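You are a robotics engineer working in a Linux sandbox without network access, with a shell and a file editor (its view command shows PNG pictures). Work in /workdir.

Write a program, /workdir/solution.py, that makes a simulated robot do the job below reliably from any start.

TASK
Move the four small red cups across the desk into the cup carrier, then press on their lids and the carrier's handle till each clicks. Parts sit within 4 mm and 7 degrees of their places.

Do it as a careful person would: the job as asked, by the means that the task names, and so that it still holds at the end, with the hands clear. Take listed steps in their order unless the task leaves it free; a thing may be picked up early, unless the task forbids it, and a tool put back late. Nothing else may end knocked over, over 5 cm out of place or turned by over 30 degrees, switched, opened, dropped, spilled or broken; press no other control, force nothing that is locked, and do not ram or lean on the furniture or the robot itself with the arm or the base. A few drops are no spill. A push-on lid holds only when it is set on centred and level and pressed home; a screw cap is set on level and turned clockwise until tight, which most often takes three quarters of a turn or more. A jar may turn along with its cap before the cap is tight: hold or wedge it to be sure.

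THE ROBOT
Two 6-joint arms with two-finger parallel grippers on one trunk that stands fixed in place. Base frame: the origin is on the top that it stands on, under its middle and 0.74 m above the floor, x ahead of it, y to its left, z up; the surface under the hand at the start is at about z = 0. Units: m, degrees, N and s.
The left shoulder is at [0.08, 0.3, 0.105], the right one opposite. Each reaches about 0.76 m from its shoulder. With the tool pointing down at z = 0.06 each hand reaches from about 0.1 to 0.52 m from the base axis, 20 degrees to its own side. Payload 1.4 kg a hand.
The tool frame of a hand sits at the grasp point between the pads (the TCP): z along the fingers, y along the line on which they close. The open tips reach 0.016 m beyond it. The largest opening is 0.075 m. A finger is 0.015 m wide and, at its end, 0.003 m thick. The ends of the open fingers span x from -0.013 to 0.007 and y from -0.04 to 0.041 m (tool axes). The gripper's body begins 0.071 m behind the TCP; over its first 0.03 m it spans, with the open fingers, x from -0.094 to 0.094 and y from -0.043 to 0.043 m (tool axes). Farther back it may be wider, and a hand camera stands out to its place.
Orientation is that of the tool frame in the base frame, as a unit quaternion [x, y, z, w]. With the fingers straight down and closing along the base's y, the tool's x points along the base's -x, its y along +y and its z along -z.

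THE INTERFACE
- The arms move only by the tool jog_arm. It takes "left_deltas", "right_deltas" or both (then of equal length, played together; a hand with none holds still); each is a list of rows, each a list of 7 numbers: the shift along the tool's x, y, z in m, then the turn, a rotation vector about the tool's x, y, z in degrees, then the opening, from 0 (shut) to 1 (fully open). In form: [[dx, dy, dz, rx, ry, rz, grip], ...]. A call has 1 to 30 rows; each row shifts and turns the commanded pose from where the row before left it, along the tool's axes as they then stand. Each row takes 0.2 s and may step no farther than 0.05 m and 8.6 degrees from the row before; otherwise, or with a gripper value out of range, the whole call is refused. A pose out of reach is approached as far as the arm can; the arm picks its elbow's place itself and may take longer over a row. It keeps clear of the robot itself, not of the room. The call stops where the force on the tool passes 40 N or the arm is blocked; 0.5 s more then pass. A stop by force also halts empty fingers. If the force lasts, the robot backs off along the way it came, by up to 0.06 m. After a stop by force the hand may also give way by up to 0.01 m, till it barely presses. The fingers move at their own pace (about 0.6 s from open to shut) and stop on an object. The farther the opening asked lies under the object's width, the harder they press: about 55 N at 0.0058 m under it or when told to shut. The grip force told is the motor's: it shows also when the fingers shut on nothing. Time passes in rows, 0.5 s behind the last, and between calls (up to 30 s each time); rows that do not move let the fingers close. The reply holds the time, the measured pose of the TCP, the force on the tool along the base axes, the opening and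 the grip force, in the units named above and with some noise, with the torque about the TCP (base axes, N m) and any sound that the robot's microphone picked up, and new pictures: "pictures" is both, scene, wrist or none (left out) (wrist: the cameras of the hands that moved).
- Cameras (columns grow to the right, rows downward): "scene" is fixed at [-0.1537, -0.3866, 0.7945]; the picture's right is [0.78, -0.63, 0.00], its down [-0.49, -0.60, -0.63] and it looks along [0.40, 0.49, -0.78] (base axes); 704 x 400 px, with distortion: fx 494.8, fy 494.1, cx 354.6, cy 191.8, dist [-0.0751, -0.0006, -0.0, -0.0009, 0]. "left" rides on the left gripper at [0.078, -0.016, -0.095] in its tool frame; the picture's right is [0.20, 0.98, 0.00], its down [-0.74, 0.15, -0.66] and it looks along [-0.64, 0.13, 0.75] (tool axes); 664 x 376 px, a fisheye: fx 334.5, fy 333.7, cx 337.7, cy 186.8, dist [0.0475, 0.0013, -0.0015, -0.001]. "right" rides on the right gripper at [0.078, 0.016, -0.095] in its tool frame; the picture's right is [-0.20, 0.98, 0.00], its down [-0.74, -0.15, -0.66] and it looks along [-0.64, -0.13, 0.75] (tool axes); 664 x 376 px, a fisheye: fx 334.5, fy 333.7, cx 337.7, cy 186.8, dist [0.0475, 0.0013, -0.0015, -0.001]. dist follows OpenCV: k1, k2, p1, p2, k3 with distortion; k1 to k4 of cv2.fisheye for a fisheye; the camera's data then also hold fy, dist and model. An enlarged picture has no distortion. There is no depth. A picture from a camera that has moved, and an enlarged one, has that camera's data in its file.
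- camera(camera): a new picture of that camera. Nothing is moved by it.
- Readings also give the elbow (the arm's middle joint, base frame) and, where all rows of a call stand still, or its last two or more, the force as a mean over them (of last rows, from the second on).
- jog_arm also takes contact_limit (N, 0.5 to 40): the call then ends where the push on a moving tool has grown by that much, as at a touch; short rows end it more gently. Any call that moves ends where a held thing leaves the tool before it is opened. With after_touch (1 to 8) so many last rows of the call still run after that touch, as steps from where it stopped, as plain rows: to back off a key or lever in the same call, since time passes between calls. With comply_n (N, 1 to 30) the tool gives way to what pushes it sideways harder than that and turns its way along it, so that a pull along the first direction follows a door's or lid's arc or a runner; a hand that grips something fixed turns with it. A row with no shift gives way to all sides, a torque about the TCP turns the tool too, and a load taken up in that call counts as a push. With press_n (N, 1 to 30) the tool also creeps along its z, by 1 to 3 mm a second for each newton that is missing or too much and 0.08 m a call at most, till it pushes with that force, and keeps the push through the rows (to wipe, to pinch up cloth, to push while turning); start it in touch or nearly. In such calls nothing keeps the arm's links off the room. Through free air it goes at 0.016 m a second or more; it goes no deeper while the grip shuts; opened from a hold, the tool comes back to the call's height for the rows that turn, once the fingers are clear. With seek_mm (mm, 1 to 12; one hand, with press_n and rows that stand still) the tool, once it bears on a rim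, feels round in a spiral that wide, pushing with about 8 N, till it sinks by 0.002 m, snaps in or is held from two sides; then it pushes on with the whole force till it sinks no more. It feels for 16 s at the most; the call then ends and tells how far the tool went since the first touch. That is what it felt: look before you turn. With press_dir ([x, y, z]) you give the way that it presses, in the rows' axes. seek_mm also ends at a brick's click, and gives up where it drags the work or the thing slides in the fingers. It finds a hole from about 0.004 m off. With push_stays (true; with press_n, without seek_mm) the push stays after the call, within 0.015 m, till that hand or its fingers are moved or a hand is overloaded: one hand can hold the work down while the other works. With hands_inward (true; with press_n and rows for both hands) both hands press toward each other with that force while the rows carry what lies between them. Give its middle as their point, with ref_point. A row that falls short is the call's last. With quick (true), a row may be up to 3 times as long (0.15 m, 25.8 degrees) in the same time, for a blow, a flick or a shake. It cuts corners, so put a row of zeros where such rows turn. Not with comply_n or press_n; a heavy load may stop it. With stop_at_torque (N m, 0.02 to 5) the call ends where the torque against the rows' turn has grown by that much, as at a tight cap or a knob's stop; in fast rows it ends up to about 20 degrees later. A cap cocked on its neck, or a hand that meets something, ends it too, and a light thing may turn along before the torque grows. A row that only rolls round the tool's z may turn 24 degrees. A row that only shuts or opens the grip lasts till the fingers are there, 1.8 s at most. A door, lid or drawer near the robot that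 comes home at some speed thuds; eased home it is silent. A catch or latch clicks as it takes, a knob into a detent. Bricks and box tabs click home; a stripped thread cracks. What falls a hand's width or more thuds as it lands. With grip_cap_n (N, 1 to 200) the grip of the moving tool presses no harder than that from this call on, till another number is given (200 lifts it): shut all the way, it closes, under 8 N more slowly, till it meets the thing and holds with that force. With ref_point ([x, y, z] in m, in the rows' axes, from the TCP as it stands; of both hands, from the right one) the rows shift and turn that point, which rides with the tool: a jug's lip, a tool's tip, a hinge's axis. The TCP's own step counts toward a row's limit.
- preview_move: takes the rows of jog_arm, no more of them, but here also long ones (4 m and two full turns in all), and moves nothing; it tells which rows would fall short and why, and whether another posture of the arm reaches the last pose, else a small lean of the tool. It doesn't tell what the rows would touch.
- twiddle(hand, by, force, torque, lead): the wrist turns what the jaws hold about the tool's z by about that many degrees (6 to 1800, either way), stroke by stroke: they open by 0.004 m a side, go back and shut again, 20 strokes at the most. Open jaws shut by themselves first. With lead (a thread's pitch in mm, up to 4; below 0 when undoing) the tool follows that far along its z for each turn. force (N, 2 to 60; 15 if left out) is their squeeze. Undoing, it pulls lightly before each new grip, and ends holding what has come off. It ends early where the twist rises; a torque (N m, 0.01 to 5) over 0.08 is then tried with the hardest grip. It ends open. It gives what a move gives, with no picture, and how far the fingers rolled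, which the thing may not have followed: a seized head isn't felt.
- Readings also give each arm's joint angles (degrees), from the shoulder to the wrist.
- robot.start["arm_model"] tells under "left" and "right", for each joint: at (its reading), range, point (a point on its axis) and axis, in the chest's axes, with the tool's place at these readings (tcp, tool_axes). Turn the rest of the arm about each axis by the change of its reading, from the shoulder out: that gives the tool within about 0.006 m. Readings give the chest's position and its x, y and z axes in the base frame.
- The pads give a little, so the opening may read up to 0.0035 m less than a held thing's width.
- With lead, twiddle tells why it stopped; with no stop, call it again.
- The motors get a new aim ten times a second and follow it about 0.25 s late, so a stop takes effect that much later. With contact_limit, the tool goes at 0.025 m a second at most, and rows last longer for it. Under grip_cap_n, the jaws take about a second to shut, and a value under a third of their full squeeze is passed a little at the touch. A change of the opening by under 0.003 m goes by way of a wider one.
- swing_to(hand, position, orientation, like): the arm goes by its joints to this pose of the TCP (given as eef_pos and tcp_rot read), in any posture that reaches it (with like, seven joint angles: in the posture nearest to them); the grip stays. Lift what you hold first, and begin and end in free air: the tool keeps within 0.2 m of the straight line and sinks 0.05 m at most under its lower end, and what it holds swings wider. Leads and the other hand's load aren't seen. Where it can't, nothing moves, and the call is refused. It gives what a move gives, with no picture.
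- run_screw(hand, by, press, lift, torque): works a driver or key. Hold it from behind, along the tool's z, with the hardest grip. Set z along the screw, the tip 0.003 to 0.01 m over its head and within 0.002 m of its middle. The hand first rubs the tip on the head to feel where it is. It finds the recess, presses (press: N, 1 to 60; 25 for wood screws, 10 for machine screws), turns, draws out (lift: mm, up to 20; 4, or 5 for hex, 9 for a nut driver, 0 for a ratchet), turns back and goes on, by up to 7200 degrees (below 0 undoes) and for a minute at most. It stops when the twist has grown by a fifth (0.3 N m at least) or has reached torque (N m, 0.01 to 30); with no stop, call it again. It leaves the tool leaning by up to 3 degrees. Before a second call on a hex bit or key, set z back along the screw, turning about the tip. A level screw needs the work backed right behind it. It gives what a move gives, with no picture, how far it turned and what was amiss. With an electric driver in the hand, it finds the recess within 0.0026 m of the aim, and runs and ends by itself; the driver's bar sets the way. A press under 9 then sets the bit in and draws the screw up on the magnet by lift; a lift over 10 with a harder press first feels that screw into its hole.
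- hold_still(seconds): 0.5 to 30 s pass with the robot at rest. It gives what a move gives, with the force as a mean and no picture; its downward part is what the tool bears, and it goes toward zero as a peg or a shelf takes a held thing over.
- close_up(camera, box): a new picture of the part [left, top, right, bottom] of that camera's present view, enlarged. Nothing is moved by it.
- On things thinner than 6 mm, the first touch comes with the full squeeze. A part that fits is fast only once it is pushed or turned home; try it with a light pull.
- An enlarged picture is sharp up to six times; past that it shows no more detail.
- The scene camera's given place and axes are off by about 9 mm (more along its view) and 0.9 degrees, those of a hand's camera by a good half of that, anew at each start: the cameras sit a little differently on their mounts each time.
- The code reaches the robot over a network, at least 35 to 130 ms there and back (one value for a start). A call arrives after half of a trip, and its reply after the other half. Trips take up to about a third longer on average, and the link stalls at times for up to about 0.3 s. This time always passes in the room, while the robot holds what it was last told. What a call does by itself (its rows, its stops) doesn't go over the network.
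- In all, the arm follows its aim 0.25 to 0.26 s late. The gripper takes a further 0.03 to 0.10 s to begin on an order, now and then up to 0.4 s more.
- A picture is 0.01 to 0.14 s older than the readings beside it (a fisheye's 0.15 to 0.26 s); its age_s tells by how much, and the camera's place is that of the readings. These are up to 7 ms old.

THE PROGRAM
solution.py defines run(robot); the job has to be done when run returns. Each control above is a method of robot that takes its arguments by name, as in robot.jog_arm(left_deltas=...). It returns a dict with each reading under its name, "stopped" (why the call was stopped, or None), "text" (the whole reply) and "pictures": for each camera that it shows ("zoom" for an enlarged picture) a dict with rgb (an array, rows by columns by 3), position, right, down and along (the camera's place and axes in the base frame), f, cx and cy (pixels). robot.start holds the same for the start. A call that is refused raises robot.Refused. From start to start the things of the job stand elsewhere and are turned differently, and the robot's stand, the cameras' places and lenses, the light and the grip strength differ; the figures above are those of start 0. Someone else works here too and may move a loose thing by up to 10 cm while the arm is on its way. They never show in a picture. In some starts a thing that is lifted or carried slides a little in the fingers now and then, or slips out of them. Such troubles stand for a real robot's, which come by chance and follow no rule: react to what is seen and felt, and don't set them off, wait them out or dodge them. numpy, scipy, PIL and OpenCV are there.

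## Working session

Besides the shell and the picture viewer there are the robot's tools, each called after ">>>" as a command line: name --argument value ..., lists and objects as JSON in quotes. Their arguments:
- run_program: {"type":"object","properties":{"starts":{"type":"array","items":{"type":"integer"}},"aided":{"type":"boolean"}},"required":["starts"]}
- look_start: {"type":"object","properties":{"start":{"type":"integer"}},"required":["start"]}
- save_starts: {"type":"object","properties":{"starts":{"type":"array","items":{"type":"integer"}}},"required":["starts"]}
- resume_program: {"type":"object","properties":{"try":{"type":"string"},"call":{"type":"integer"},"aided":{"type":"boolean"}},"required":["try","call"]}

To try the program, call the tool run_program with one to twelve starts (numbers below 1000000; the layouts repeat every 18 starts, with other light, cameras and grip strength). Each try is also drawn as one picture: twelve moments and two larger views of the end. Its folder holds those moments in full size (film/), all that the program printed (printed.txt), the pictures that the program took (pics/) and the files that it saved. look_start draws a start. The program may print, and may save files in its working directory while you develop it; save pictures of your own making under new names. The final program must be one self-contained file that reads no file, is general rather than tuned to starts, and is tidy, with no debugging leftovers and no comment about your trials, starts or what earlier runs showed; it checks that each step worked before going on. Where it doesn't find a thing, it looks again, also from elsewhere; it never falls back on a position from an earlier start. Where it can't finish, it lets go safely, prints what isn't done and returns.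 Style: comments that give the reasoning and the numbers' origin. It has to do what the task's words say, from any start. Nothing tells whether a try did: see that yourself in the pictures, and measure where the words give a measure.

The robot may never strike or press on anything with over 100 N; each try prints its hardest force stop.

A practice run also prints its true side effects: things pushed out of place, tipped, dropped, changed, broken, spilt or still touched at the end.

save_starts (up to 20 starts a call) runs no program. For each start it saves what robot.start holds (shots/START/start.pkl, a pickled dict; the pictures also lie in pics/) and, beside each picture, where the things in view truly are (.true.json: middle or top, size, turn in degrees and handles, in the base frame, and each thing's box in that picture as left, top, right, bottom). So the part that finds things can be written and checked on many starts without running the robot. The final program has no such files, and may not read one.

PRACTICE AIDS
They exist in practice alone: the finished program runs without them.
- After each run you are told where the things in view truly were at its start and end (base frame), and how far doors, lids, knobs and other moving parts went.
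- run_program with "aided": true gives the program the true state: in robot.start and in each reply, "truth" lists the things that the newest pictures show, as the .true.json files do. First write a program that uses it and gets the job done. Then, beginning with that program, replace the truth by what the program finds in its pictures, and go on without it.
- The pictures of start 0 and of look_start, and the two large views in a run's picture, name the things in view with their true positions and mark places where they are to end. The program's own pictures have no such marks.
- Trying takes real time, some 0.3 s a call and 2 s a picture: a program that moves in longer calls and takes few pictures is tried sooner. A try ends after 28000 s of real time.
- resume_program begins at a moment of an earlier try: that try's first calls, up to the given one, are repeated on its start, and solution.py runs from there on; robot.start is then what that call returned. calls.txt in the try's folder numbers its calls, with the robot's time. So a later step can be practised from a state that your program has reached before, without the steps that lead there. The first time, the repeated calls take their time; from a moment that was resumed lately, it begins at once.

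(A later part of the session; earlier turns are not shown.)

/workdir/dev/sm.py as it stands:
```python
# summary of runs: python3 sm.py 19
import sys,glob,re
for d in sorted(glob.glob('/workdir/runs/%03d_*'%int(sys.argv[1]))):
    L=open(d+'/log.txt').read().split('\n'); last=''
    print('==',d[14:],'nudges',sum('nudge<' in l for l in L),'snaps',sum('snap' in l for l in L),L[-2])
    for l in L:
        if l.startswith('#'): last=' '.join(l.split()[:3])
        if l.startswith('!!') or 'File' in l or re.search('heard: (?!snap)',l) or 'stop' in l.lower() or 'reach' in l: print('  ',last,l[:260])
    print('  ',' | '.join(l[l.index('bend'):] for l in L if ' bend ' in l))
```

```bash
cd /workdir/dev; python3 sm.py 23 | grep -v "^   bend" | cut -c1-250
```

```text
== 023_start36 nudges 14 snaps 5 cpu 108 calls 279
== 023_start37 nudges 21 snaps 5 cpu 110 calls 289
   #76 142.0 l !! a cup is not where it was fetch<work
== 023_start43 nudges 24 snaps 5 cpu 125 calls 307
   #60 116.6 l #60 116.6 l move<go n14 [367.8,164.9,135.0] F [6.4,-1.6,2.1] gap 33.8 0N stopped in row 13 (left hand): the held thing left the tool; the commanded pose is now the measured one stopped in row 13 (left hand): the held thing left the too
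   #60 116.6 l !! the left hand did not get where it was sent move<go
   #62 119.4 l !! the cup slipped out of the fingers move<recover
== 023_start44 nudges 30 snaps 5 cpu 122 calls 312
   #207 358.1 l !! a lid is not where it was fetch<work
   #238 422.5 l !! a lid is not where it was fetch<work
== 023_start45 nudges 10 snaps 5 cpu 103 calls 283
   #260 445.7 l !! the handle did not go home put<work
== 023_start46 nudges 47 snaps 5 cpu 121 calls 327
   #38 80.5 l !! the cup did not go home put<work
== 023_start47 nudges 206 snaps 4 cpu 140 calls 688
   #262 442.5 l !! the handle did not go home put<work
   #276 466.4 l !! the handle did not go home put<work
   #290 490.6 l !! the handle did not go home put<work
   #304 515.0 l !! the handle did not go home put<work
   #341 564.1 l #341 564.1 l nudge<settle n4 [331.3,36.5,142.0] F [0.0,0.4,3.0] gap 6.1 48N stopped in row 4 (left hand): the arm was blocked; the commanded pose is now the measured one stops so far: 1 stopped in row 4 (left hand): the arm was blocke
   #341 564.1 l !! the left hand did not get where it was sent nudge<settle
   #342 565.5 l #342 565.5 l recover<persist n4 [331.0,35.8,142.3] F [0.5,0.3,3.7] gap 6.1 47N  stops so far: 1
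   #343 566.9 l #343 566.9 l move<recover n4 [326.6,39.8,145.5] F [-6.8,5.1,-5.7] gap 6.1 48N  stops so far: 1 err [-4.4,4.0,-16.7] rot [2.5,2.7,0.0] off [-1.5,1.3,40.6]
   #344 571.5 l #344 571.5 l move<go n19 [252.2,117.2,234.1] F [4.6,-3.0,4.6] gap 6.1 48N  stops so far: 1 err [-1.3,2.4,5.3] rot [-0.2,-1.8,0.2]
   #346 575.9 l #346 575.9 l move<go n17 [332.4,37.0,196.1] F [-1.9,1.4,0.6] gap 6.1 48N  stops so far: 1 err [1.3,-0.7,-10.0] rot [-1.2,-1.3,-0.1]
   #348 578.1 l #348 578.1 l move<settle n6 [324.8,39.9,174.3] F [6.3,-4.5,3.8] gap 6.1 48N  stops so far: 1 err [-2.8,3.4,11.9] rot [-1.1,-1.5,0.3]
   #349 579.5 l #349 579.5 l nudge<settle n4 [327.9,36.3,149.1] F [-1.5,2.2,0.3] gap 6.1 48N  stops so far: 1 e 1.3 4.3 went [0.1,4.5,-0.5,0.1,-0.1,0.0]
   #350 580.9 l #350 580.9 l nudge<settle n4 [326.1,36.2,174.4] F [4.6,-1.9,3.1] gap 6.1 48N  stops so far: 1 e 2.0 5.0 went [0.2,-3.8,-0.3,-0.6,0.1,0.0]
   #351 582.3 l #351 582.3 l nudge<settle n4 [324.3,37.8,165.5] F [2.6,-1.6,1.2] gap 6.1 48N  stops so far: 1 e 2.1 4.7 went [-0.0,-0.0,2.0,-1.0,-0.1,0.0]
   #352 583.6 l #352 583.6 l nudge<settle n4 [326.3,36.7,164.3] F [4.5,-2.9,3.6] gap 6.1 48N  stops so far: 1 e 0.9 1.7 went [-0.0,0.1,0.2,-0.6,0.1,-0.1]
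   #354 585.7 l #354 585.7 l move<settle n5 [326.8,38.2,142.4] F [2.7,-3.7,11.6] gap 6.1 47N  stops so far: 1 err [-1.5,1.1,1.8] rot [-0.0,1.0,-0.1] off [2.9,3.0,27.8]
   #355 587.0 l #355 587.0 l nudge<settle n4 [327.3,38.0,142.3] F [2.2,-2.5,11.6] gap 6.1 48N  stops so far: 1 e 2.3 2.4 went [-0.1,0.0,0.0,-0.1,-0.2,-0.1]
   #356 588.4 l #356 588.4 l nudge<settle n4 [327.7,37.4,142.3] F [-0.4,-1.4,9.9] gap 6.1 48N  stops so far: 1 e 1.8 2.0 went [-0.0,0.1,-0.1,-0.1,-0.1,0.0]
   #357 589.8 l #357 589.8 l nudge<settle n4 [328.1,37.6,142.1] F [1.0,-1.2,11.0] gap 6.1 48N  stops so far: 1 e 1.6 1.8 went [-0.1,-0.3,0.5,-0.5,-0.1,0.2]
   #359 591.4 l #359 591.4 l move<settle n3 [325.7,37.8,142.7] F [4.9,-2.4,8.6] gap 6.1 48N  stops so far: 1 err [-2.5,0.9,6.4] rot [-1.2,-0.6,0.6] off [0.8,1.7,29.3]
   #360 592.8 l #360 592.8 l nudge<settle n4 [325.9,37.6,142.4] F [3.2,-2.3,10.2] gap 6.1 48N  stops so far: 1 e 2.5 3.4 went [0.1,-0.1,0.2,-0.3,0.3,0.3]
   #361 594.1 l #361 594.1 l nudge<settle n4 [326.0,37.7,142.0] F [3.4,-1.7,11.5] gap 6.1 48N  stops so far: 1 e 2.0 3.0 went [-0.0,-0.6,0.9,-0.9,-0.0,0.1]
   #362 595.5 l #362 595.5 l nudge<settle n4 [325.9,37.7,141.7] F [0.6,-0.1,12.3] gap 6.1 47N  stops so far: 1 e 2.2 3.2 went [0.1,-0.5,0.8,-0.8,0.2,0.1]
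   #363 596.9 l #363 596.9 l nudge<settle n4 [325.9,38.0,141.4] F [-1.9,3.3,12.0] gap 6.1 48N  stops so far: 1 e 2.3 3.4 went [-0.0,-0.6,0.9,-0.9,-0.0,0.1]
   #365 598.5 l #365 598.5 l move<settle n3 [331.2,36.6,141.5] F [-7.7,3.0,7.9] gap 6.1 48N  stops so far: 1 err [0.8,-1.7,5.5] rot [-0.1,-0.0,0.4] off [-0.1,-0.8,28.4]
   #366 599.9 l #366 599.9 l nudge<settle n4 [331.7,36.4,141.2] F [-6.8,2.4,9.6] gap 6.1 48N  stops so far: 1 e 2.6 3.2 went [0.0,0.4,-0.4,0.4,-0.1,-0.8]
   #367 601.3 l #367 601.3 l nudge<settle n4 [331.7,36.3,141.0] F [-5.7,2.4,11.6] gap 6.1 48N  stops so far: 1 e 2.8 3.3 went [0.0,0.0,0.0,-0.0,-0.0,-0.2]
   #368 602.6 l #368 602.6 l nudge<settle n4 [332.1,35.9,140.8] F [-6.4,2.6,13.6] gap 6.1 48N  stops so far: 1 e 3.1 3.5 went [-0.0,0.5,-0.6,0.5,-0.1,-0.1]
   #369 604.0 l #369 604.0 l nudge<settle n4 [332.2,35.8,140.6] F [-5.9,1.2,15.4] gap 6.1 48N  stops so far: 1 e 3.0 3.4 went [0.0,0.2,-0.2,0.2,0.0,-0.1]
   #371 605.6 l #371 605.6 l move<settle n3 [329.9,38.0,141.1] F [0.9,-1.9,16.5] gap 6.1 48N  stops so far: 1 err [-0.9,-1.3,5.7] rot [-1.7,-1.1,-0.7] off [-2.1,-0.8,28.5]
   #372 607.0 l #372 607.0 l nudge<settle n4 [329.9,38.4,140.8] F [-1.9,-0.8,19.0] gap 6.1 48N  stops so far: 1 e 4.9 5.5 went [-0.0,-0.4,0.6,-0.6,0.2,0.5]
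   #373 608.4 l #373 608.4 l nudge<settle n4 [330.1,38.3,140.5] F [-2.6,-1.1,19.8] gap 6.1 47N  stops so far: 1 e 5.2 5.7 went [-0.0,-0.3,0.5,-0.6,-0.0,0.1]
   #374 609.8 l #374 609.8 l nudge<settle n4 [329.8,39.3,140.3] F [-3.0,-1.4,19.0] gap 6.1 48N  stops so far: 1 e 6.0 6.5 went [-0.0,-0.8,1.1,-0.9,0.1,0.1]
   #375 611.1 l #375 611.1 l nudge<settle n4 [330.0,39.4,140.1] F [-4.3,-0.3,18.6] gap 6.1 48N  stops so far: 1 e 5.6 6.2 went [-0.0,0.0,0.0,-0.0,-0.0,-0.0]
   #377 612.9 l #377 612.9 l move<settle n3 [334.5,35.5,140.1] F [-5.1,3.1,19.1] gap 6.1 48N  stops so far: 1 err [3.1,-3.3,4.9] rot [-0.5,-0.0,0.3] off [-2.4,-3.0,27.9]
   #378 614.2 l #378 614.2 l nudge<settle n4 [335.1,35.3,139.9] F [-4.1,2.0,20.0] gap 6.1 48N  stops so far: 1 e 6.5 6.7 went [-0.0,0.6,-0.8,0.7,0.0,0.1]
   #379 615.6 l #379 615.6 l nudge<settle n4 [335.4,35.2,139.7] F [-4.8,0.1,22.7] gap 6.1 48N  stops so far: 1 e 6.2 6.4 went [-0.0,0.1,-0.0,0.0,-0.0,-0.2]
   #380 617.0 l #380 617.0 l nudge<settle n4 [335.7,35.3,137.3] F [-5.2,0.2,22.9] gap 6.1 48N  stops so far: 1 e 6.4 6.6 went [-0.0,0.7,-0.5,0.6,-0.0,-0.7]
   #381 618.4 l #381 618.4 l nudge<settle n4 [334.6,36.8,134.2] F [-3.6,-1.7,27.2] gap 6.1 48N  stops so far: 1 e 5.4 5.5 went [-0.0,-0.5,1.4,-0.8,-0.0,-0.5]
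   #383 620.0 l #383 620.0 l move<settle n3 [332.5,36.8,140.2] F [-0.1,-0.4,20.7] gap 6.1 48N  stops so far: 1 err [3.2,-2.8,11.1] rot [-2.2,-2.2,-0.5] off [-4.2,-6.3,34.0]
   #384 621.3 l #384 621.3 l nudge<settle n4 [330.7,38.7,138.2] F [-2.4,-0.2,22.5] gap 6.1 48N  stops so far: 1 e 11.2 12.0 went [0.1,-1.2,2.1,-1.5,0.2,0.1]
   #385 622.7 l #385 622.7 l nudge<settle n4 [330.3,39.1,135.9] F [-1.3,-0.9,21.9] gap 6.1 48N  stops so far: 1 e 9.2 10.0 went [0.0,-0.3,0.9,-0.8,0.2,0.4]
   #386 624.0 l #386 624.0 l nudge<settle n4 [329.9,39.9,133.9] F [-2.1,-1.0,23.6] gap 6.1 48N  stops so far: 1 e 8.6 9.2 went [-0.0,-0.4,1.0,-0.9,0.2,0.5]
   #387 625.4 l #387 625.4 l nudge<settle n4 [329.1,40.8,132.7] F [-4.5,1.5,30.7] gap 6.1 48N  stops so far: 1 e 7.9 8.5 went [-0.0,0.0,0.2,0.1,0.0,0.1]
   #388 627.2 l #388 627.2 l move<enter n6 [331.4,38.2,133.1] F [-6.4,2.4,28.5] gap 6.1 48N  stops so far: 1 err [2.6,-1.4,15.1] rot [-1.2,-1.7,-0.3] off [-1.1,-5.0,27.1]
   #388 627.2 l !! the handle did not go home put<work
   #389 628.5 l #389 628.5 l recover<persist n4 [331.5,38.1,133.1] F [-4.8,2.0,30.5] gap 6.1 48N  stops so far: 1
   #390 629.9 l #390 629.9 l move<recover n4 [334.4,35.2,140.3] F [-3.2,0.6,18.1] gap 6.1 48N  stops so far: 1 err [3.0,-2.8,-13.8] rot [1.1,1.2,-0.1] off [-2.4,-5.9,34.4]
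   #391 631.5 l #391 631.5 l move<go n20 [320.2,57.8,185.9] F [-4.0,3.1,-4.3] gap 6.1 48N  left hand out of reach, approached as far as the arm can: row 4 (row 4: joint 4 at its end (1 is at the shoulder); short by 0.007 m and 0.0 degrees) stops so f
   #391 631.5 l !! the left hand did not get where it was sent move<go
   #392 632.9 l #392 632.9 l recover<persist n4 [318.8,58.6,186.0] F [-3.0,2.7,-3.4] gap 6.1 47N  stops so far: 1
   #393 634.2 l #393 634.2 l move<recover n4 [311.5,66.6,208.6] F [5.9,-4.3,6.3] gap 6.1 47N  stops so far: 1 err [-7.8,7.6,2.5] rot [-3.6,-4.1,0.0]
   #394 638.4 l #394 638.4 l move<go n17 [256.2,116.4,225.7] F [3.4,-3.9,3.0] gap 6.1 47N  stops so far: 1 err [-2.2,3.6,-3.1] rot [1.6,0.4,0.2]
   #396 642.5 l #396 642.5 l move<go n16 [337.1,33.8,202.2] F [-2.2,-0.9,2.0] gap 6.1 47N  stops so far: 1 err [3.9,-3.7,-4.0] rot [-1.1,-1.1,-0.1]
   #398 645.0 l #398 645.0 l move<settle n7 [327.3,35.8,171.3] F [7.4,-6.4,4.4] gap 6.1 47N  stops so far: 1 err [-1.9,2.3,8.9] rot [-0.7,-0.9,0.1]
   #399 646.4 l #399 646.4 l nudge<settle n4 [327.9,34.7,162.8] F [7.6,-4.9,3.4] gap 6.1 47N  stops so far: 1 e 0.9 3.2 went [0.1,-0.2,2.2,-2.0,0.1,-0.1]
   #401 648.4 l #401 648.4 l move<settle n5 [324.8,32.8,144.0] F [1.1,-0.1,7.8] gap 6.1 48N  stops so far: 1 err [-3.0,-0.3,3.2] rot [0.0,0.7,0.1] off [-0.2,6.0,29.2]
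   #402 649.8 l #402 649.8 l nudge<settle n4 [326.0,33.3,143.7] F [0.6,0.9,8.5] gap 6.1 47N  stops so far: 1 e 3.0 3.2 went [0.0,0.0,0.0,-0.2,0.5,0.3]
   #403 651.1 l #403 651.1 l nudge<settle n4 [326.3,33.0,143.6] F [1.6,-0.7,12.5] gap 6.1 47N  stops so far: 1 e 2.2 2.4 went [0.0,-0.0,0.1,-0.2,0.2,0.4]
   #404 652.5 l #404 652.5 l nudge<settle n4 [326.5,33.1,143.6] F [2.9,-1.2,14.4] gap 6.1 47N  stops so far: 1 e 1.9 2.2 went [-0.0,-0.2,0.3,-0.3,-0.0,0.1]
   #405 653.9 l #405 653.9 l nudge<settle n4 [326.3,32.9,143.4] F [0.1,0.9,13.9] gap 6.1 47N  stops so far: 1 e 1.8 2.0 went [0.1,-0.3,0.4,-0.3,0.1,-0.7]
   #407 655.5 l #407 655.5 l move<settle n3 [328.0,34.9,143.1] F [-0.2,-2.3,16.5] gap 6.1 46N  stops so far: 1 err [-2.4,0.2,6.6] rot [-0.4,-0.5,-0.5] off [-0.4,3.4,29.5]
   #408 656.8 l #408 656.8 l nudge<settle n4 [329.2,35.2,142.5] F [-3.7,-0.2,17.8] gap 6.1 47N  stops so far: 1 e 2.0 3.0 went [-0.4,-0.0,0.2,-0.3,-0.5,-0.1]
   #409 658.2 l #409 658.2 l nudge<settle n4 [329.7,34.8,142.3] F [-6.1,3.7,15.1] gap 6.1 48N  stops so far: 1 e 1.3 2.5 went [0.0,0.1,-0.1,-0.0,0.1,-0.0]
   #410 659.8 l #410 659.8 l nudge<settle n4 [330.6,34.5,141.9] F [-6.9,3.6,17.5] gap 6.1 47N  stops so far: 1 e 1.5 2.5 went [-0.1,0.2,-0.2,-0.0,-0.0,-0.1]
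   #411 661.1 l #411 661.1 l nudge<settle n4 [331.8,33.9,141.6] F [-8.2,2.4,21.6] gap 6.1 48N  stops so far: 1 e 2.1 2.9 went [-0.1,0.6,-0.7,0.4,0.0,-0.0]
   #413 662.8 l #413 662.8 l move<settle n3 [329.1,33.4,143.0] F [1.0,-0.9,15.3] gap 6.1 47N  stops so far: 1 err [-1.4,-0.6,7.9] rot [-1.7,-0.5,0.3] off [-3.3,2.5,30.7]
   #414 664.1 l #414 664.1 l nudge<settle n4 [329.4,33.8,142.6] F [0.7,-0.8,17.1] gap 6.1 47N  stops so far: 1 e 4.2 5.1 went [0.0,-0.5,0.8,-0.8,0.3,0.2]
   #415 665.5 l #415 665.5 l nudge<settle n4 [329.7,34.2,142.3] F [-0.9,0.2,19.3] gap 6.1 47N  stops so far: 1 e 4.0 4.9 went [0.1,-0.6,0.9,-1.0,0.4,0.3]
   #416 666.9 l #416 666.9 l nudge<settle n4 [329.7,34.6,142.0] F [-1.0,0.5,21.3] gap 6.1 48N  stops so far: 1 e 4.2 5.2 went [0.0,-0.5,0.8,-0.7,0.1,0.0]
   #417 668.2 l #417 668.2 l nudge<settle n4 [329.5,34.9,141.6] F [-1.8,1.8,24.0] gap 6.1 47N  stops so far: 1 e 4.6 5.6 went [0.0,-0.7,1.0,-1.0,0.1,0.1]
   #419 669.8 l #419 669.8 l move<settle n3 [334.6,31.6,141.4] F [-7.2,1.5,20.6] gap 6.1 48N  stops so far: 1 err [2.2,-3.2,6.3] rot [-0.2,-0.3,0.3] off [-3.6,-0.8,29.3]
   #420 671.2 l #420 671.2 l nudge<settle n4 [335.1,31.2,139.4] F [-6.4,0.0,23.2] gap 6.1 47N  stops so far: 1 e 5.6 6.0 went [-0.0,0.8,-0.7,0.7,-0.2,-0.7]
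   #421 672.5 l #421 672.5 l nudge<settle n4 [335.1,31.0,138.2] F [-6.5,-0.2,21.6] gap 6.1 47N  stops so far: 1 e 5.2 5.4 went [0.0,0.2,-0.1,0.1,-0.0,-0.3]
   #422 673.9 l #422 673.9 l nudge<settle n4 [335.3,31.4,136.8] F [-6.0,-0.8,24.5] gap 6.1 48N  stops so far: 1 e 5.1 5.2 went [-0.1,0.3,-0.1,0.2,-0.0,-0.2]
   #423 675.3 l #423 675.3 l nudge<settle n4 [335.3,31.5,136.6] F [-5.5,0.1,25.1] gap 6.1 48N  stops so far: 1 e 4.3 4.4 went [-0.1,0.1,-0.1,0.2,-0.2,-0.3]
   #425 676.9 l #425 676.9 l move<settle n3 [332.4,34.7,141.3] F [-3.4,-2.8,23.7] gap 6.1 47N  stops so far: 1 err [-0.1,-2.3,10.6] rot [-2.5,-2.2,-0.4] off [-6.0,-1.3,33.5]
   #426 678.3 l #426 678.3 l nudge<settle n4 [331.3,36.7,139.4] F [-4.4,-2.2,21.8] gap 6.1 47N  stops so far: 1 e 8.7 9.6 went [-0.1,-0.9,1.6,-1.1,0.0,0.3]
   #427 679.6 l #427 679.6 l nudge<settle n4 [332.4,37.0,134.2] F [-9.9,0.7,32.6] gap 6.1 47N  stops so far: 1 e 6.4 7.5 went [-0.2,1.2,-0.6,0.5,-0.0,0.4]
   #428 681.0 l #428 681.0 l nudge<settle n4 [333.3,37.1,133.9] F [-10.9,1.3,30.8] gap 6.1 47N  stops so far: 1 e 4.7 5.2 went [-0.1,0.4,-0.4,0.3,-0.0,0.1]
   #429 682.4 l #429 682.4 l nudge<settle n4 [333.8,37.3,133.7] F [-8.1,0.0,39.2] gap 6.1 47N  stops so far: 1 e 4.9 5.2 went [-0.1,0.1,-0.0,0.0,-0.2,-0.4]
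   #431 684.2 l #431 684.2 l move<settle n3 [336.6,33.8,134.6] F [-7.7,2.4,30.0] gap 6.1 48N  stops so far: 1 err [4.4,-3.4,7.0] rot [-1.1,-0.0,0.1] off [-5.1,-2.4,30.0]
   #432 685.6 l #432 685.6 l nudge<settle n4 [336.8,33.6,134.2] F [-5.8,2.3,34.3] gap 6.1 48N  stops so far: 1 e 8.5 8.8 went [0.1,0.3,-0.4,0.3,0.1,-0.3]
   #433 687.1 l #433 687.1 l nudge<settle n4 [337.0,31.4,143.4] F [-1.2,0.3,4.5] gap 6.1 47N stopped in row 4 (left hand): the arm was blocked; the commanded pose is now the measured one stops so far: 2 stopped in row 4 (left hand): the arm was block
   #433 687.1 l !! the left hand did not get where it was sent nudge<settle
   #434 688.5 l #434 688.5 l recover<persist n4 [336.8,31.0,143.9] F [-1.0,-0.2,3.0] gap 6.1 47N  stops so far: 2
   #435 689.9 l #435 689.9 l move<recover n4 [336.5,31.4,147.5] F [-6.4,5.6,-5.2] gap 6.1 47N  stops so far: 2 err [-0.2,0.2,-16.1] rot [2.1,2.3,0.0] off [-5.2,0.1,43.1]
   #436 694.7 l #436 694.7 l move<go n20 [256.0,121.6,231.6] F [3.7,-4.0,4.8] gap 6.1 47N  stops so far: 2 err [-5.6,9.0,2.9] rot [0.1,-1.3,0.5]
   #438 699.0 l #438 699.0 l move<go n17 [338.1,32.4,202.7] F [-8.4,4.5,-7.1] gap 6.1 47N  stops so far: 2 err [2.0,-3.8,-4.1] rot [-1.3,-1.5,-0.6]
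   #440 701.5 l #440 701.5 l move<settle n7 [328.6,35.5,172.2] F [5.4,-5.5,4.2] gap 6.1 47N  stops so far: 2 err [-4.2,1.1,8.5] rot [-2.2,-1.2,-0.2]
   #441 702.9 l #441 702.9 l nudge<settle n4 [333.5,34.7,144.6] F [-3.4,0.4,0.8] gap 6.1 47N  stops so far: 2 e 2.3 4.0 went [-0.4,4.6,-0.3,0.1,-0.1,-0.3]
   #442 704.2 l #442 704.2 l nudge<settle n4 [331.0,39.0,178.0] F [-0.2,-0.9,-1.2] gap 6.1 48N  stops so far: 2 e 1.8 6.7 went [-0.3,-4.9,-0.6,0.1,-0.1,-0.2]
   #443 705.6 l #443 705.6 l nudge<settle n4 [334.8,34.8,149.6] F [-4.0,2.8,-3.1] gap 6.1 47N  stops so far: 2 e 1.0 5.4 went [0.0,5.1,-0.8,0.3,-0.1,0.1]
< truncated lines 110-234 >
...ops so far: 3 e 3.8 4.3 went [0.1,-0.3,0.5,-0.5,0.3,0.5]
   #591 911.2 l #591 911.2 l nudge<settle n4 [340.2,31.5,142.4] F [-3.1,3.1,13.8] gap 6.1 47N  stops so far: 3 e 3.7 4.2 went [-0.0,-0.0,0.1,-0.2,0.1,0.1]
   #592 912.6 l #592 912.6 l nudge<settle n4 [340.7,31.7,142.2] F [-5.3,3.8,11.7] gap 6.1 47N  stops so far: 3 e 3.9 4.4 went [0.0,0.0,-0.0,-0.1,0.2,0.1]
   #593 914.0 l #593 914.0 l nudge<settle n4 [341.1,32.0,142.0] F [-2.7,2.0,15.9] gap 6.1 48N  stops so far: 3 e 3.5 4.1 went [-0.1,0.0,-0.0,-0.0,0.0,0.0]
   #595 915.6 l #595 915.6 l move<settle n3 [343.9,32.3,143.6] F [-7.9,4.0,-0.2] gap 6.1 47N  stops so far: 3 err [1.1,-1.9,6.7] rot [-1.0,-1.2,-0.3] off [-3.5,-4.5,29.6]
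   #596 917.0 l #596 917.0 l nudge<settle n4 [344.5,32.0,143.2] F [-7.7,3.6,3.1] gap 6.1 47N  stops so far: 3 e 5.6 6.1 went [0.1,0.6,-0.8,0.7,0.3,-0.1]
   #597 918.3 l #597 918.3 l nudge<settle n4 [345.0,31.9,142.9] F [-7.1,2.6,7.2] gap 6.1 47N  stops so far: 3 e 5.6 6.0 went [-0.1,0.4,-0.4,0.2,0.1,0.9]
   #598 919.7 l #598 919.7 l nudge<settle n4 [345.1,31.6,142.7] F [-5.8,3.0,7.3] gap 6.1 47N  stops so far: 3 e 5.5 5.9 went [0.0,0.3,-0.4,0.3,0.1,0.5]
   #599 921.1 l #599 921.1 l nudge<settle n4 [346.0,31.5,142.6] F [-6.6,2.3,8.8] gap 6.1 47N  stops so far: 3 e 5.2 5.6 went [-0.1,0.6,-0.8,0.6,0.0,-0.0]
   #601 922.7 l #601 922.7 l move<settle n3 [343.3,34.0,143.1] F [3.0,-3.7,11.8] gap 6.1 46N  stops so far: 3 err [1.0,-0.3,5.3] rot [-1.3,-1.8,-0.4] off [-2.5,-5.5,28.2]
   #602 924.1 l #602 924.1 l nudge<settle n4 [343.3,34.4,142.9] F [2.5,-4.9,12.2] gap 6.1 47N  stops so far: 3 e 5.6 6.1 went [-0.1,-0.2,0.3,-0.2,-0.2,-0.2]
   #603 925.4 l #603 925.4 l nudge<settle n4 [342.8,34.6,142.7] F [1.6,-3.3,11.6] gap 6.1 46N  stops so far: 3 e 5.6 6.1 went [-0.0,-0.4,0.6,-0.4,-0.2,-0.3]
   #604 926.8 l #604 926.8 l nudge<settle n4 [342.6,35.0,142.5] F [1.4,-3.3,11.8] gap 6.1 47N  stops so far: 3 e 5.4 6.0 went [-0.0,-0.2,0.4,-0.3,-0.0,0.1]
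   #605 928.2 l #605 928.2 l nudge<settle n4 [342.3,35.5,142.4] F [1.8,-2.6,13.6] gap 6.1 47N  stops so far: 3 e 5.3 5.8 went [-0.1,-0.3,0.5,-0.3,-0.3,-0.2]
   #607 929.8 l #607 929.8 l move<settle n3 [344.8,31.0,142.2] F [-4.3,3.3,9.7] gap 6.1 48N  stops so far: 3 err [3.7,-1.9,4.8] rot [-0.4,-0.2,0.1] off [-2.6,-5.7,27.8]
   #608 931.1 l #608 931.1 l nudge<settle n4 [344.8,30.8,142.0] F [-0.8,1.0,16.0] gap 6.1 47N  stops so far: 3 e 5.9 6.2 went [0.1,0.2,-0.2,0.1,0.2,0.4]
   #609 932.5 l #609 932.5 l nudge<settle n4 [344.9,30.7,141.8] F [-3.4,3.2,16.7] gap 6.1 47N  stops so far: 3 e 5.7 5.9 went [0.1,0.5,-0.7,0.7,0.1,-0.0]
   #610 933.9 l #610 933.9 l nudge<settle n4 [344.6,30.6,141.7] F [-1.4,2.4,15.7] gap 6.1 47N  stops so far: 3 e 5.1 5.3 went [0.0,-0.0,0.1,-0.0,0.0,0.1]
   #611 935.3 l #611 935.3 l nudge<settle n4 [344.2,30.3,141.4] F [-2.1,2.0,16.9] gap 6.1 47N  stops so far: 3 e 4.7 4.9 went [0.1,0.1,-0.0,0.1,0.1,0.0]
   #612 937.0 l #612 937.0 l move<enter n6 [339.8,33.1,141.6] F [0.5,-0.4,20.8] gap 6.1 47N  stops so far: 3 err [-1.1,0.5,15.1] rot [-1.9,-2.8,-0.5] off [-2.6,-4.9,27.0]
   #612 937.0 l !! the handle did not go home put<work
   #613 938.4 l #613 938.4 l recover<persist n4 [339.7,33.1,141.5] F [-0.3,-0.6,21.0] gap 6.1 47N  stops so far: 3
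   #614 939.8 l #614 939.8 l move<recover n4 [341.8,30.9,143.1] F [-3.3,2.0,4.2] gap 6.1 47N  stops so far: 3 err [2.2,-2.2,-19.4] rot [1.6,1.7,-0.1] off [-2.2,-4.4,28.7]
   #615 943.4 l #615 943.4 l move<go n19 [282.6,94.1,212.5] F [5.4,-2.8,3.8] gap 6.1 47N  left hand out of reach, approached as far as the arm can: row 14 (row 14: joint 4 at its end (1 is at the shoulder); short by 0.008 m and 5.0 degrees) stops so 
   #615 943.4 l !! the left hand did not get where it was sent move<go
   #616 944.7 l #616 944.7 l recover<persist n4 [282.5,94.3,212.5] F [6.1,-3.3,5.1] gap 6.1 47N  stops so far: 3
   #617 946.3 l #617 946.3 l move<recover n5 [275.6,105.0,237.1] F [-2.2,4.1,-5.0] gap 6.1 47N  stops so far: 3 err [-7.1,10.7,4.7] rot [-3.0,-5.0,0.2]
   #618 948.4 l #618 948.4 l move<go n7 [268.6,98.3,217.1] F [-0.1,-0.3,3.3] gap 6.1 48N  stops so far: 3 err [-5.3,-1.9,-11.4] rot [0.2,2.1,0.3]
   #620 952.5 l #620 952.5 l move<go n15 [340.4,37.1,220.7] F [-6.4,3.9,-6.4] gap 6.1 47N  stops so far: 3 err [-1.6,1.7,12.2] rot [-2.7,-3.4,-0.4]
   #622 955.3 l #622 955.3 l move<settle n9 [336.2,38.1,152.5] F [1.2,1.0,3.1] gap 6.1 47N  stops so far: 3 err [-2.7,5.6,-11.4] rot [1.8,0.7,0.5] off [10.3,3.5,36.8]
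   #623 956.7 l #623 956.7 l nudge<settle n4 [342.2,28.4,173.7] F [-5.0,5.3,-4.5] gap 6.1 47N  stops so far: 3 e 6.6 7.7 went [0.5,0.4,-5.1,1.2,0.1,0.1]
   #624 958.0 l #624 958.0 l nudge<settle n4 [339.3,30.7,163.8] F [-4.9,5.7,-4.0] gap 6.1 48N  stops so far: 3 e 5.8 6.8 went [0.1,1.4,0.1,1.2,0.1,-0.0]
   #626 960.1 l #626 960.1 l move<settle n5 [331.4,38.1,145.0] F [4.6,-6.0,3.7] gap 6.1 47N  stops so far: 3 err [-7.7,4.0,2.7] rot [-0.4,0.4,-0.7] off [5.4,8.2,28.6]
   #627 961.4 l #627 961.4 l nudge<settle n4 [332.8,38.3,144.8] F [4.6,-5.1,4.4] gap 6.1 47N  stops so far: 3 e 6.4 6.5 went [-0.5,-0.1,0.2,-0.4,-0.6,0.1]
   #628 962.8 l #628 962.8 l nudge<settle n4 [333.7,38.7,144.8] F [3.5,-4.6,6.3] gap 6.1 46N  stops so far: 3 e 5.5 5.6 went [-0.0,-0.0,0.0,-0.1,0.2,-0.0]
   #629 964.1 l #629 964.1 l nudge<settle n4 [347.5,33.2,144.2] F [4.2,-4.0,4.3] gap 6.1 47N  stops so far: 3 e 5.0 5.2 went [-0.0,-0.2,0.8,-4.1,1.6,0.1]
   #630 965.5 l #630 965.5 l nudge<settle n4 [344.5,31.2,144.3] F [7.5,-5.0,5.0] gap 6.1 47N  stops so far: 3 e 9.8 10.2 went [0.8,0.1,-0.2,0.4,0.5,-0.3]
   #632 967.2 l #632 967.2 l move<settle n3 [346.3,31.7,143.6] F [-6.3,4.8,-1.0] gap 6.1 47N  stops so far: 3 err [6.8,-2.5,4.5] rot [-0.4,-1.4,0.3] off [-1.8,-8.8,27.5]
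   #633 968.6 l #633 968.6 l nudge<settle n4 [346.3,32.1,143.4] F [-5.1,3.5,1.6] gap 6.1 46N  stops so far: 3 e 11.9 12.0 went [-0.3,0.5,-0.6,0.7,-0.6,0.0]
   #634 970.1 l #634 970.1 l nudge<settle n4 [345.1,32.1,143.3] F [-2.5,2.4,4.3] gap 6.1 47N  stops so far: 3 e 10.3 10.4 went [0.1,0.1,-0.2,0.4,0.1,0.2]
   #635 971.5 l #635 971.5 l nudge<settle n4 [344.4,32.2,143.3] F [-3.2,4.3,3.5] gap 6.1 47N  stops so far: 3 e 8.6 8.7 went [-0.1,0.1,-0.2,0.3,-0.4,-0.1]
   #636 972.9 l #636 972.9 l nudge<settle n4 [344.0,31.8,143.1] F [-4.0,2.1,3.5] gap 6.1 46N  stops so far: 3 e 6.8 6.9 went [-0.0,0.5,-0.7,0.7,-0.2,-0.2]
   #638 974.5 l #638 974.5 l move<settle n3 [339.0,33.2,143.9] F [8.2,-4.4,7.2] gap 6.1 47N  stops so far: 3 err [3.5,-0.5,6.1] rot [-1.5,-1.6,-1.1] off [-1.3,-6.0,29.0]
   #639 975.9 l #639 975.9 l nudge<settle n4 [337.8,33.6,143.5] F [6.4,-2.7,7.5] gap 6.1 47N  stops so far: 3 e 8.5 8.9 went [0.2,-0.6,0.9,-0.7,0.5,0.9]
   #640 977.2 l #640 977.2 l nudge<settle n4 [336.5,33.3,143.1] F [8.3,-3.4,9.9] gap 6.1 47N  stops so far: 3 e 7.5 7.9 went [0.4,-0.6,0.9,-0.8,0.6,0.7]
   #641 978.6 l #641 978.6 l nudge<settle n4 [336.0,33.9,142.9] F [8.3,-2.7,10.7] gap 6.1 47N  stops so far: 3 e 7.0 7.5 went [-0.0,-0.4,0.6,-0.4,-0.0,0.0]
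   #642 980.0 l #642 980.0 l nudge<settle n4 [334.8,34.0,142.7] F [6.3,-1.7,10.7] gap 6.1 47N  stops so far: 3 e 6.5 7.0 went [0.2,-0.6,0.9,-0.7,0.2,-0.0]
   #644 981.5 l #644 981.5 l move<settle n3 [339.6,32.2,142.8] F [-3.3,2.7,6.7] gap 6.1 48N  stops so far: 3 err [3.4,-3.2,5.0] rot [-0.3,-1.1,-0.3] off [-2.0,-4.9,28.1]
   #645 982.9 l #645 982.9 l nudge<settle n4 [339.6,32.3,142.6] F [1.6,-2.0,11.4] gap 6.1 48N  stops so far: 3 e 7.9 8.1 went [-0.0,0.2,-0.3,0.4,-0.2,-0.4]
   #646 984.2 l #646 984.2 l nudge<settle n4 [339.7,32.4,142.3] F [-1.9,2.0,10.0] gap 6.1 47N  stops so far: 3 e 7.5 7.7 went [-0.1,0.1,-0.1,0.1,-0.2,-0.0]
   #647 985.6 l #647 985.6 l nudge<settle n4 [339.5,32.5,142.2] F [0.3,0.3,11.4] gap 6.1 48N  stops so far: 3 e 7.1 7.3 went [-0.1,0.2,-0.3,0.4,-0.3,-0.4]
   #648 987.0 l #648 987.0 l nudge<settle n4 [339.1,32.5,142.0] F [1.8,-1.3,14.1] gap 6.1 47N  stops so far: 3 e 6.5 6.7 went [0.0,-0.1,0.2,-0.1,-0.0,-0.2]
   #650 988.6 l #650 988.6 l move<settle n3 [336.0,33.8,142.6] F [7.6,-2.4,9.6] gap 6.1 47N  stops so far: 3 err [2.9,-0.6,5.5] rot [-1.4,-2.1,-0.6] off [-1.2,-6.1,28.4]
   #651 990.0 l #651 990.0 l nudge<settle n4 [334.5,34.3,142.2] F [5.0,-1.6,11.5] gap 6.1 47N  stops so far: 3 e 8.7 9.0 went [0.2,-1.0,1.5,-1.2,0.4,0.5]
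   #652 991.4 l #652 991.4 l nudge<settle n4 [333.9,34.5,142.1] F [8.0,-1.9,14.8] gap 6.1 47N  stops so far: 3 e 7.9 8.4 went [0.1,-0.3,0.4,-0.3,0.2,0.3]
   #653 992.7 l #653 992.7 l nudge<settle n4 [332.5,34.8,142.0] F [6.3,-0.8,14.9] gap 6.1 48N  stops so far: 3 e 7.3 7.9 went [0.2,-0.7,0.9,-0.7,0.3,0.4]
   #654 994.1 l #654 994.1 l nudge<settle n4 [331.0,35.5,140.6] F [7.1,-0.2,16.7] gap 6.1 47N  stops so far: 3 e 6.3 7.0 went [0.2,-0.5,1.0,-0.6,0.4,0.0]
   #656 995.7 l #656 995.7 l move<settle n3 [337.9,34.0,141.7] F [-0.2,0.9,15.1] gap 6.1 48N  stops so far: 3 err [4.2,-3.0,5.2] rot [-1.0,-0.9,0.3] off [-2.9,-5.4,28.2]
   #657 997.2 l #657 997.2 l nudge<settle n4 [336.6,35.2,139.9] F [1.6,0.4,18.8] gap 6.1 48N  stops so far: 3 e 9.1 9.3 went [-0.0,0.0,0.4,0.2,-0.1,-0.5]
   #658 998.6 l #658 998.6 l nudge<settle n4 [336.4,35.4,139.6] F [0.7,0.3,18.0] gap 6.1 47N  stops so far: 3 e 6.4 6.5 went [-0.1,0.1,-0.0,0.1,-0.1,-0.1]
   #659 999.9 l #659 999.9 l nudge<settle n4 [336.1,35.5,139.5] F [3.1,-0.1,19.1] gap 6.1 48N  stops so far: 3 e 5.7 5.8 went [-0.0,0.1,-0.1,0.2,-0.1,-0.2]
   #660 1001.3 l #660 1001.3 l nudge<settle n4 [336.0,35.4,139.1] F [2.7,-0.1,19.9] gap 6.1 48N  stops so far: 3 e 4.9 5.1 went [0.0,0.2,-0.2,0.2,-0.0,-0.1]
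   #661 1003.1 l #661 1003.1 l move<enter n6 [331.2,37.1,139.2] F [7.9,-1.0,20.6] gap 6.1 48N  stops so far: 3 err [-1.1,1.0,13.6] rot [-1.7,-2.6,-0.4] off [0.1,-2.6,25.5]
   #662 1004.9 l #662 1004.9 l move<enter n6 [332.5,37.2,134.9] F [1.1,2.6,26.4] gap 6.1 47N  stops so far: 3 err [-0.7,0.0,12.4] rot [-1.2,-1.6,-0.3] off [-0.0,-1.5,21.3]
   #663 1006.6 l #663 1006.6 l move<enter n6 [330.7,38.6,133.7] F [6.0,-2.8,35.1] gap 6.1 48N  stops so far: 3 err [-2.4,1.4,14.0] rot [-2.2,-2.4,0.0] off [-0.1,-1.0,19.8]
   #664 1008.6 l #664 1008.6 l move<enter n7 [331.5,38.0,134.3] F [0.7,3.2,25.7] gap 6.1 47N  stops so far: 3 err [-1.5,0.8,18.8] rot [-2.1,-2.1,0.1] off [-0.6,-1.3,20.6]
   #664 1008.6 l !! the handle did not go home put<work
   #665 1010.0 l #665 1010.0 l recover<persist n4 [331.4,38.0,134.3] F [0.8,2.5,26.1] gap 6.1 47N  stops so far: 3
   #666 1011.5 l #666 1011.5 l move<recover n5 [336.3,34.1,142.1] F [1.0,-0.3,9.6] gap 6.1 47N  stops so far: 3 err [4.8,-3.9,-19.6] rot [1.4,1.8,0.1] off [-2.2,-2.7,28.6]
   #667 1012.5 l #667 1012.5 l move<go n19 [322.2,42.4,143.8] F [0.1,1.2,3.7] gap 6.1 48N  left hand out of reach, approached as far as the arm can: row 1 (row 1: joint 4 at its end (1 is at the shoulder); short by 0.022 m and 3.0 degrees) stops so f
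   #667 1012.5 l !! the left hand did not get where it was sent move<go
   #668 1013.9 l #668 1013.9 l recover<persist n4 [306.1,52.6,143.7] F [1.6,0.2,5.0] gap 6.1 47N  stops so far: 3
   #669 1014.7 l #669 1014.7 l move<recover n4 [305.7,52.8,143.8] F [1.9,-0.2,3.4] gap 6.1 47N  left hand out of reach, approached as far as the arm can: row 1 (row 1: joint 4 at its end (1 is at the shoulder); short by 0.031 m and 2.0 degrees) stops
   #669 1014.7 l !! the left hand did not get where it was sent move<recover
   #670 1016.0 l #670 1016.0 l recover<persist n4 [305.3,52.9,143.6] F [2.6,-0.5,3.9] gap 6.1 47N  stops so far: 3
   #671 1016.8 l #671 1016.8 l move<recover n4 [305.1,52.9,143.9] F [8.5,-4.3,6.3] gap 6.1 47N  left hand out of reach, approached as far as the arm can: row 1 (row 1: joint 4 at its end (1 is at the shoulder); short by 0.019 m and 2.0 degrees) stops
   #671 1016.8 l !! the left hand did not get where it was sent move<recover
   #672 1018.2 l #672 1018.2 l recover<persist n4 [304.8,52.8,143.9] F [7.6,-3.9,6.1] gap 6.1 47N  stops so far: 3
   #673 1019.0 l #673 1019.0 l move<recover n4 [304.5,53.2,144.5] F [5.3,-2.9,1.5] gap 6.1 47N  left hand out of reach, approached as far as the arm can: row 1 (row 1: joint 4 at its end (1 is at the shoulder); short by 0.019 m and 2.0 degrees) stops
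   #673 1019.0 l !! the left hand did not get where it was sent move<recover
   #674 1021.0 l #674 1021.0 l move<go n19 [284.6,61.8,150.9] F [6.5,-4.3,2.1] gap 6.1 47N  left hand out of reach, approached as far as the arm can: row 1 (row 1: joint 4 at its end (1 is at the shoulder); short by 0.023 m and 3.0 degrees) stops so 
   #674 1021.0 l !! the left hand did not get where it was sent move<go
   #675 1026.1 l #675 1026.1 l move<go n19 [453.2,48.8,128.2] F [-8.4,5.9,-4.8] gap 6.1 47N  stops so far: 3 err [-13.0,11.3,-7.1] rot [-0.3,-2.1,0.1]
   #677 1027.7 l #677 1027.7 l move<settle n4 [464.6,36.4,127.0] F [-10.1,5.6,-3.1] gap 6.1 47N  stops so far: 3 err [2.6,-3.6,4.3] rot [-1.3,-1.3,0.2]
   #678 1029.0 l #678 1029.0 l nudge<settle n4 [464.6,37.7,126.8] F [-8.9,5.2,-3.1] gap 6.1 47N  stops so far: 3 e 7.3 7.5 went [-0.0,0.7,-1.4,1.1,0.4,0.1]
   #679 1030.4 l #679 1030.4 l nudge<settle n4 [464.5,38.1,126.6] F [-0.4,0.2,2.9] gap 6.1 47N  stops so far: 3 e 5.9 6.1 went [-0.0,0.3,-0.5,0.4,0.0,0.0]
   #680 1031.8 l #680 1031.8 l nudge<settle n4 [464.2,38.8,126.3] F [-3.4,1.5,2.1] gap 6.1 46N  stops so far: 3 e 5.2 5.4 went [0.0,-0.1,0.2,-0.0,0.2,-0.0]
   #681 1033.2 l #681 1033.2 l nudge<settle n4 [463.7,38.8,126.1] F [-1.7,1.0,4.1] gap 6.1 47N  stops so far: 3 e 4.2 4.4 went [0.1,-0.1,0.1,-0.0,0.2,0.1]
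   #682 1035.1 l #682 1035.1 l move<put_back n7 [463.6,39.4,124.7] F [2.9,-2.3,17.7] gap 6.1 48N  stops so far: 3 err [-2.8,1.1,26.8] rot [-2.5,-4.2,0.1]
   #683 1036.1 l #683 1036.1 l move<put_back n2 [463.3,40.2,126.0] F [5.5,-3.2,11.5] gap 6.1 47N  stops so far: 3 err [-0.6,0.4,1.3] rot [-0.2,-0.3,-0.1]
   #684 1037.5 l #684 1037.5 l fingers<let_go n3 [459.3,46.0,110.2] F [-0.6,-0.5,3.2] gap 19.1 0N  stops so far: 3
   #685 1039.9 l #685 1039.9 l move<let_go n9 [453.2,49.7,201.4] F [1.4,0.1,-2.8] gap 19.1 0N  stops so far: 3 err [-6.3,3.8,25.1] rot [-4.5,-7.8,-0.1]
   #686 1041.4 l #686 1041.4 l fingers<let_go n3 [453.1,49.7,201.6] F [3.8,-1.1,0.5] gap 74.8 0N  stops so far: 3
   #687 1048.1 l #687 1048.1 l move<go n30 [257.8,380.0,195.3] F [4.0,0.0,2.6] gap 74.8 0N  stops so far: 3
   #688 1049.6 l #688 1049.6 l move<go n5 [257.5,394.5,170.1] F [4.9,0.6,3.5] gap 74.8 0N  stops so far: 3 err [-3.3,0.7,-7.0] rot [1.9,1.8,0.8]
== 023_start48 nudges 9 snaps 5 cpu 119 calls 269
== 023_start49 nudges 40 snaps 5 cpu 104 calls 333
   #106 183.4 l !! the cup did not go home put<work
   #121 204.0 l !! the cup did not go home put<work
   #308 463.3 l !! the handle did not go home put<work
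== 023_start51 nudges 11 snaps 5 cpu 81 calls 248
== 023_start52 nudges 25 snaps 5 cpu 281 calls 295
== 023_start53 nudges 32 snaps 5 cpu 95 calls 300
   #44 86.1 l !! the cup did not go home put<work
   #259 375.8 l !! the left hand has no way to [-0.     0.465  0.188] route<go
   #264 386.0 l !! the left hand cannot reach [0.065 0.407 0.211] reachable<move
```

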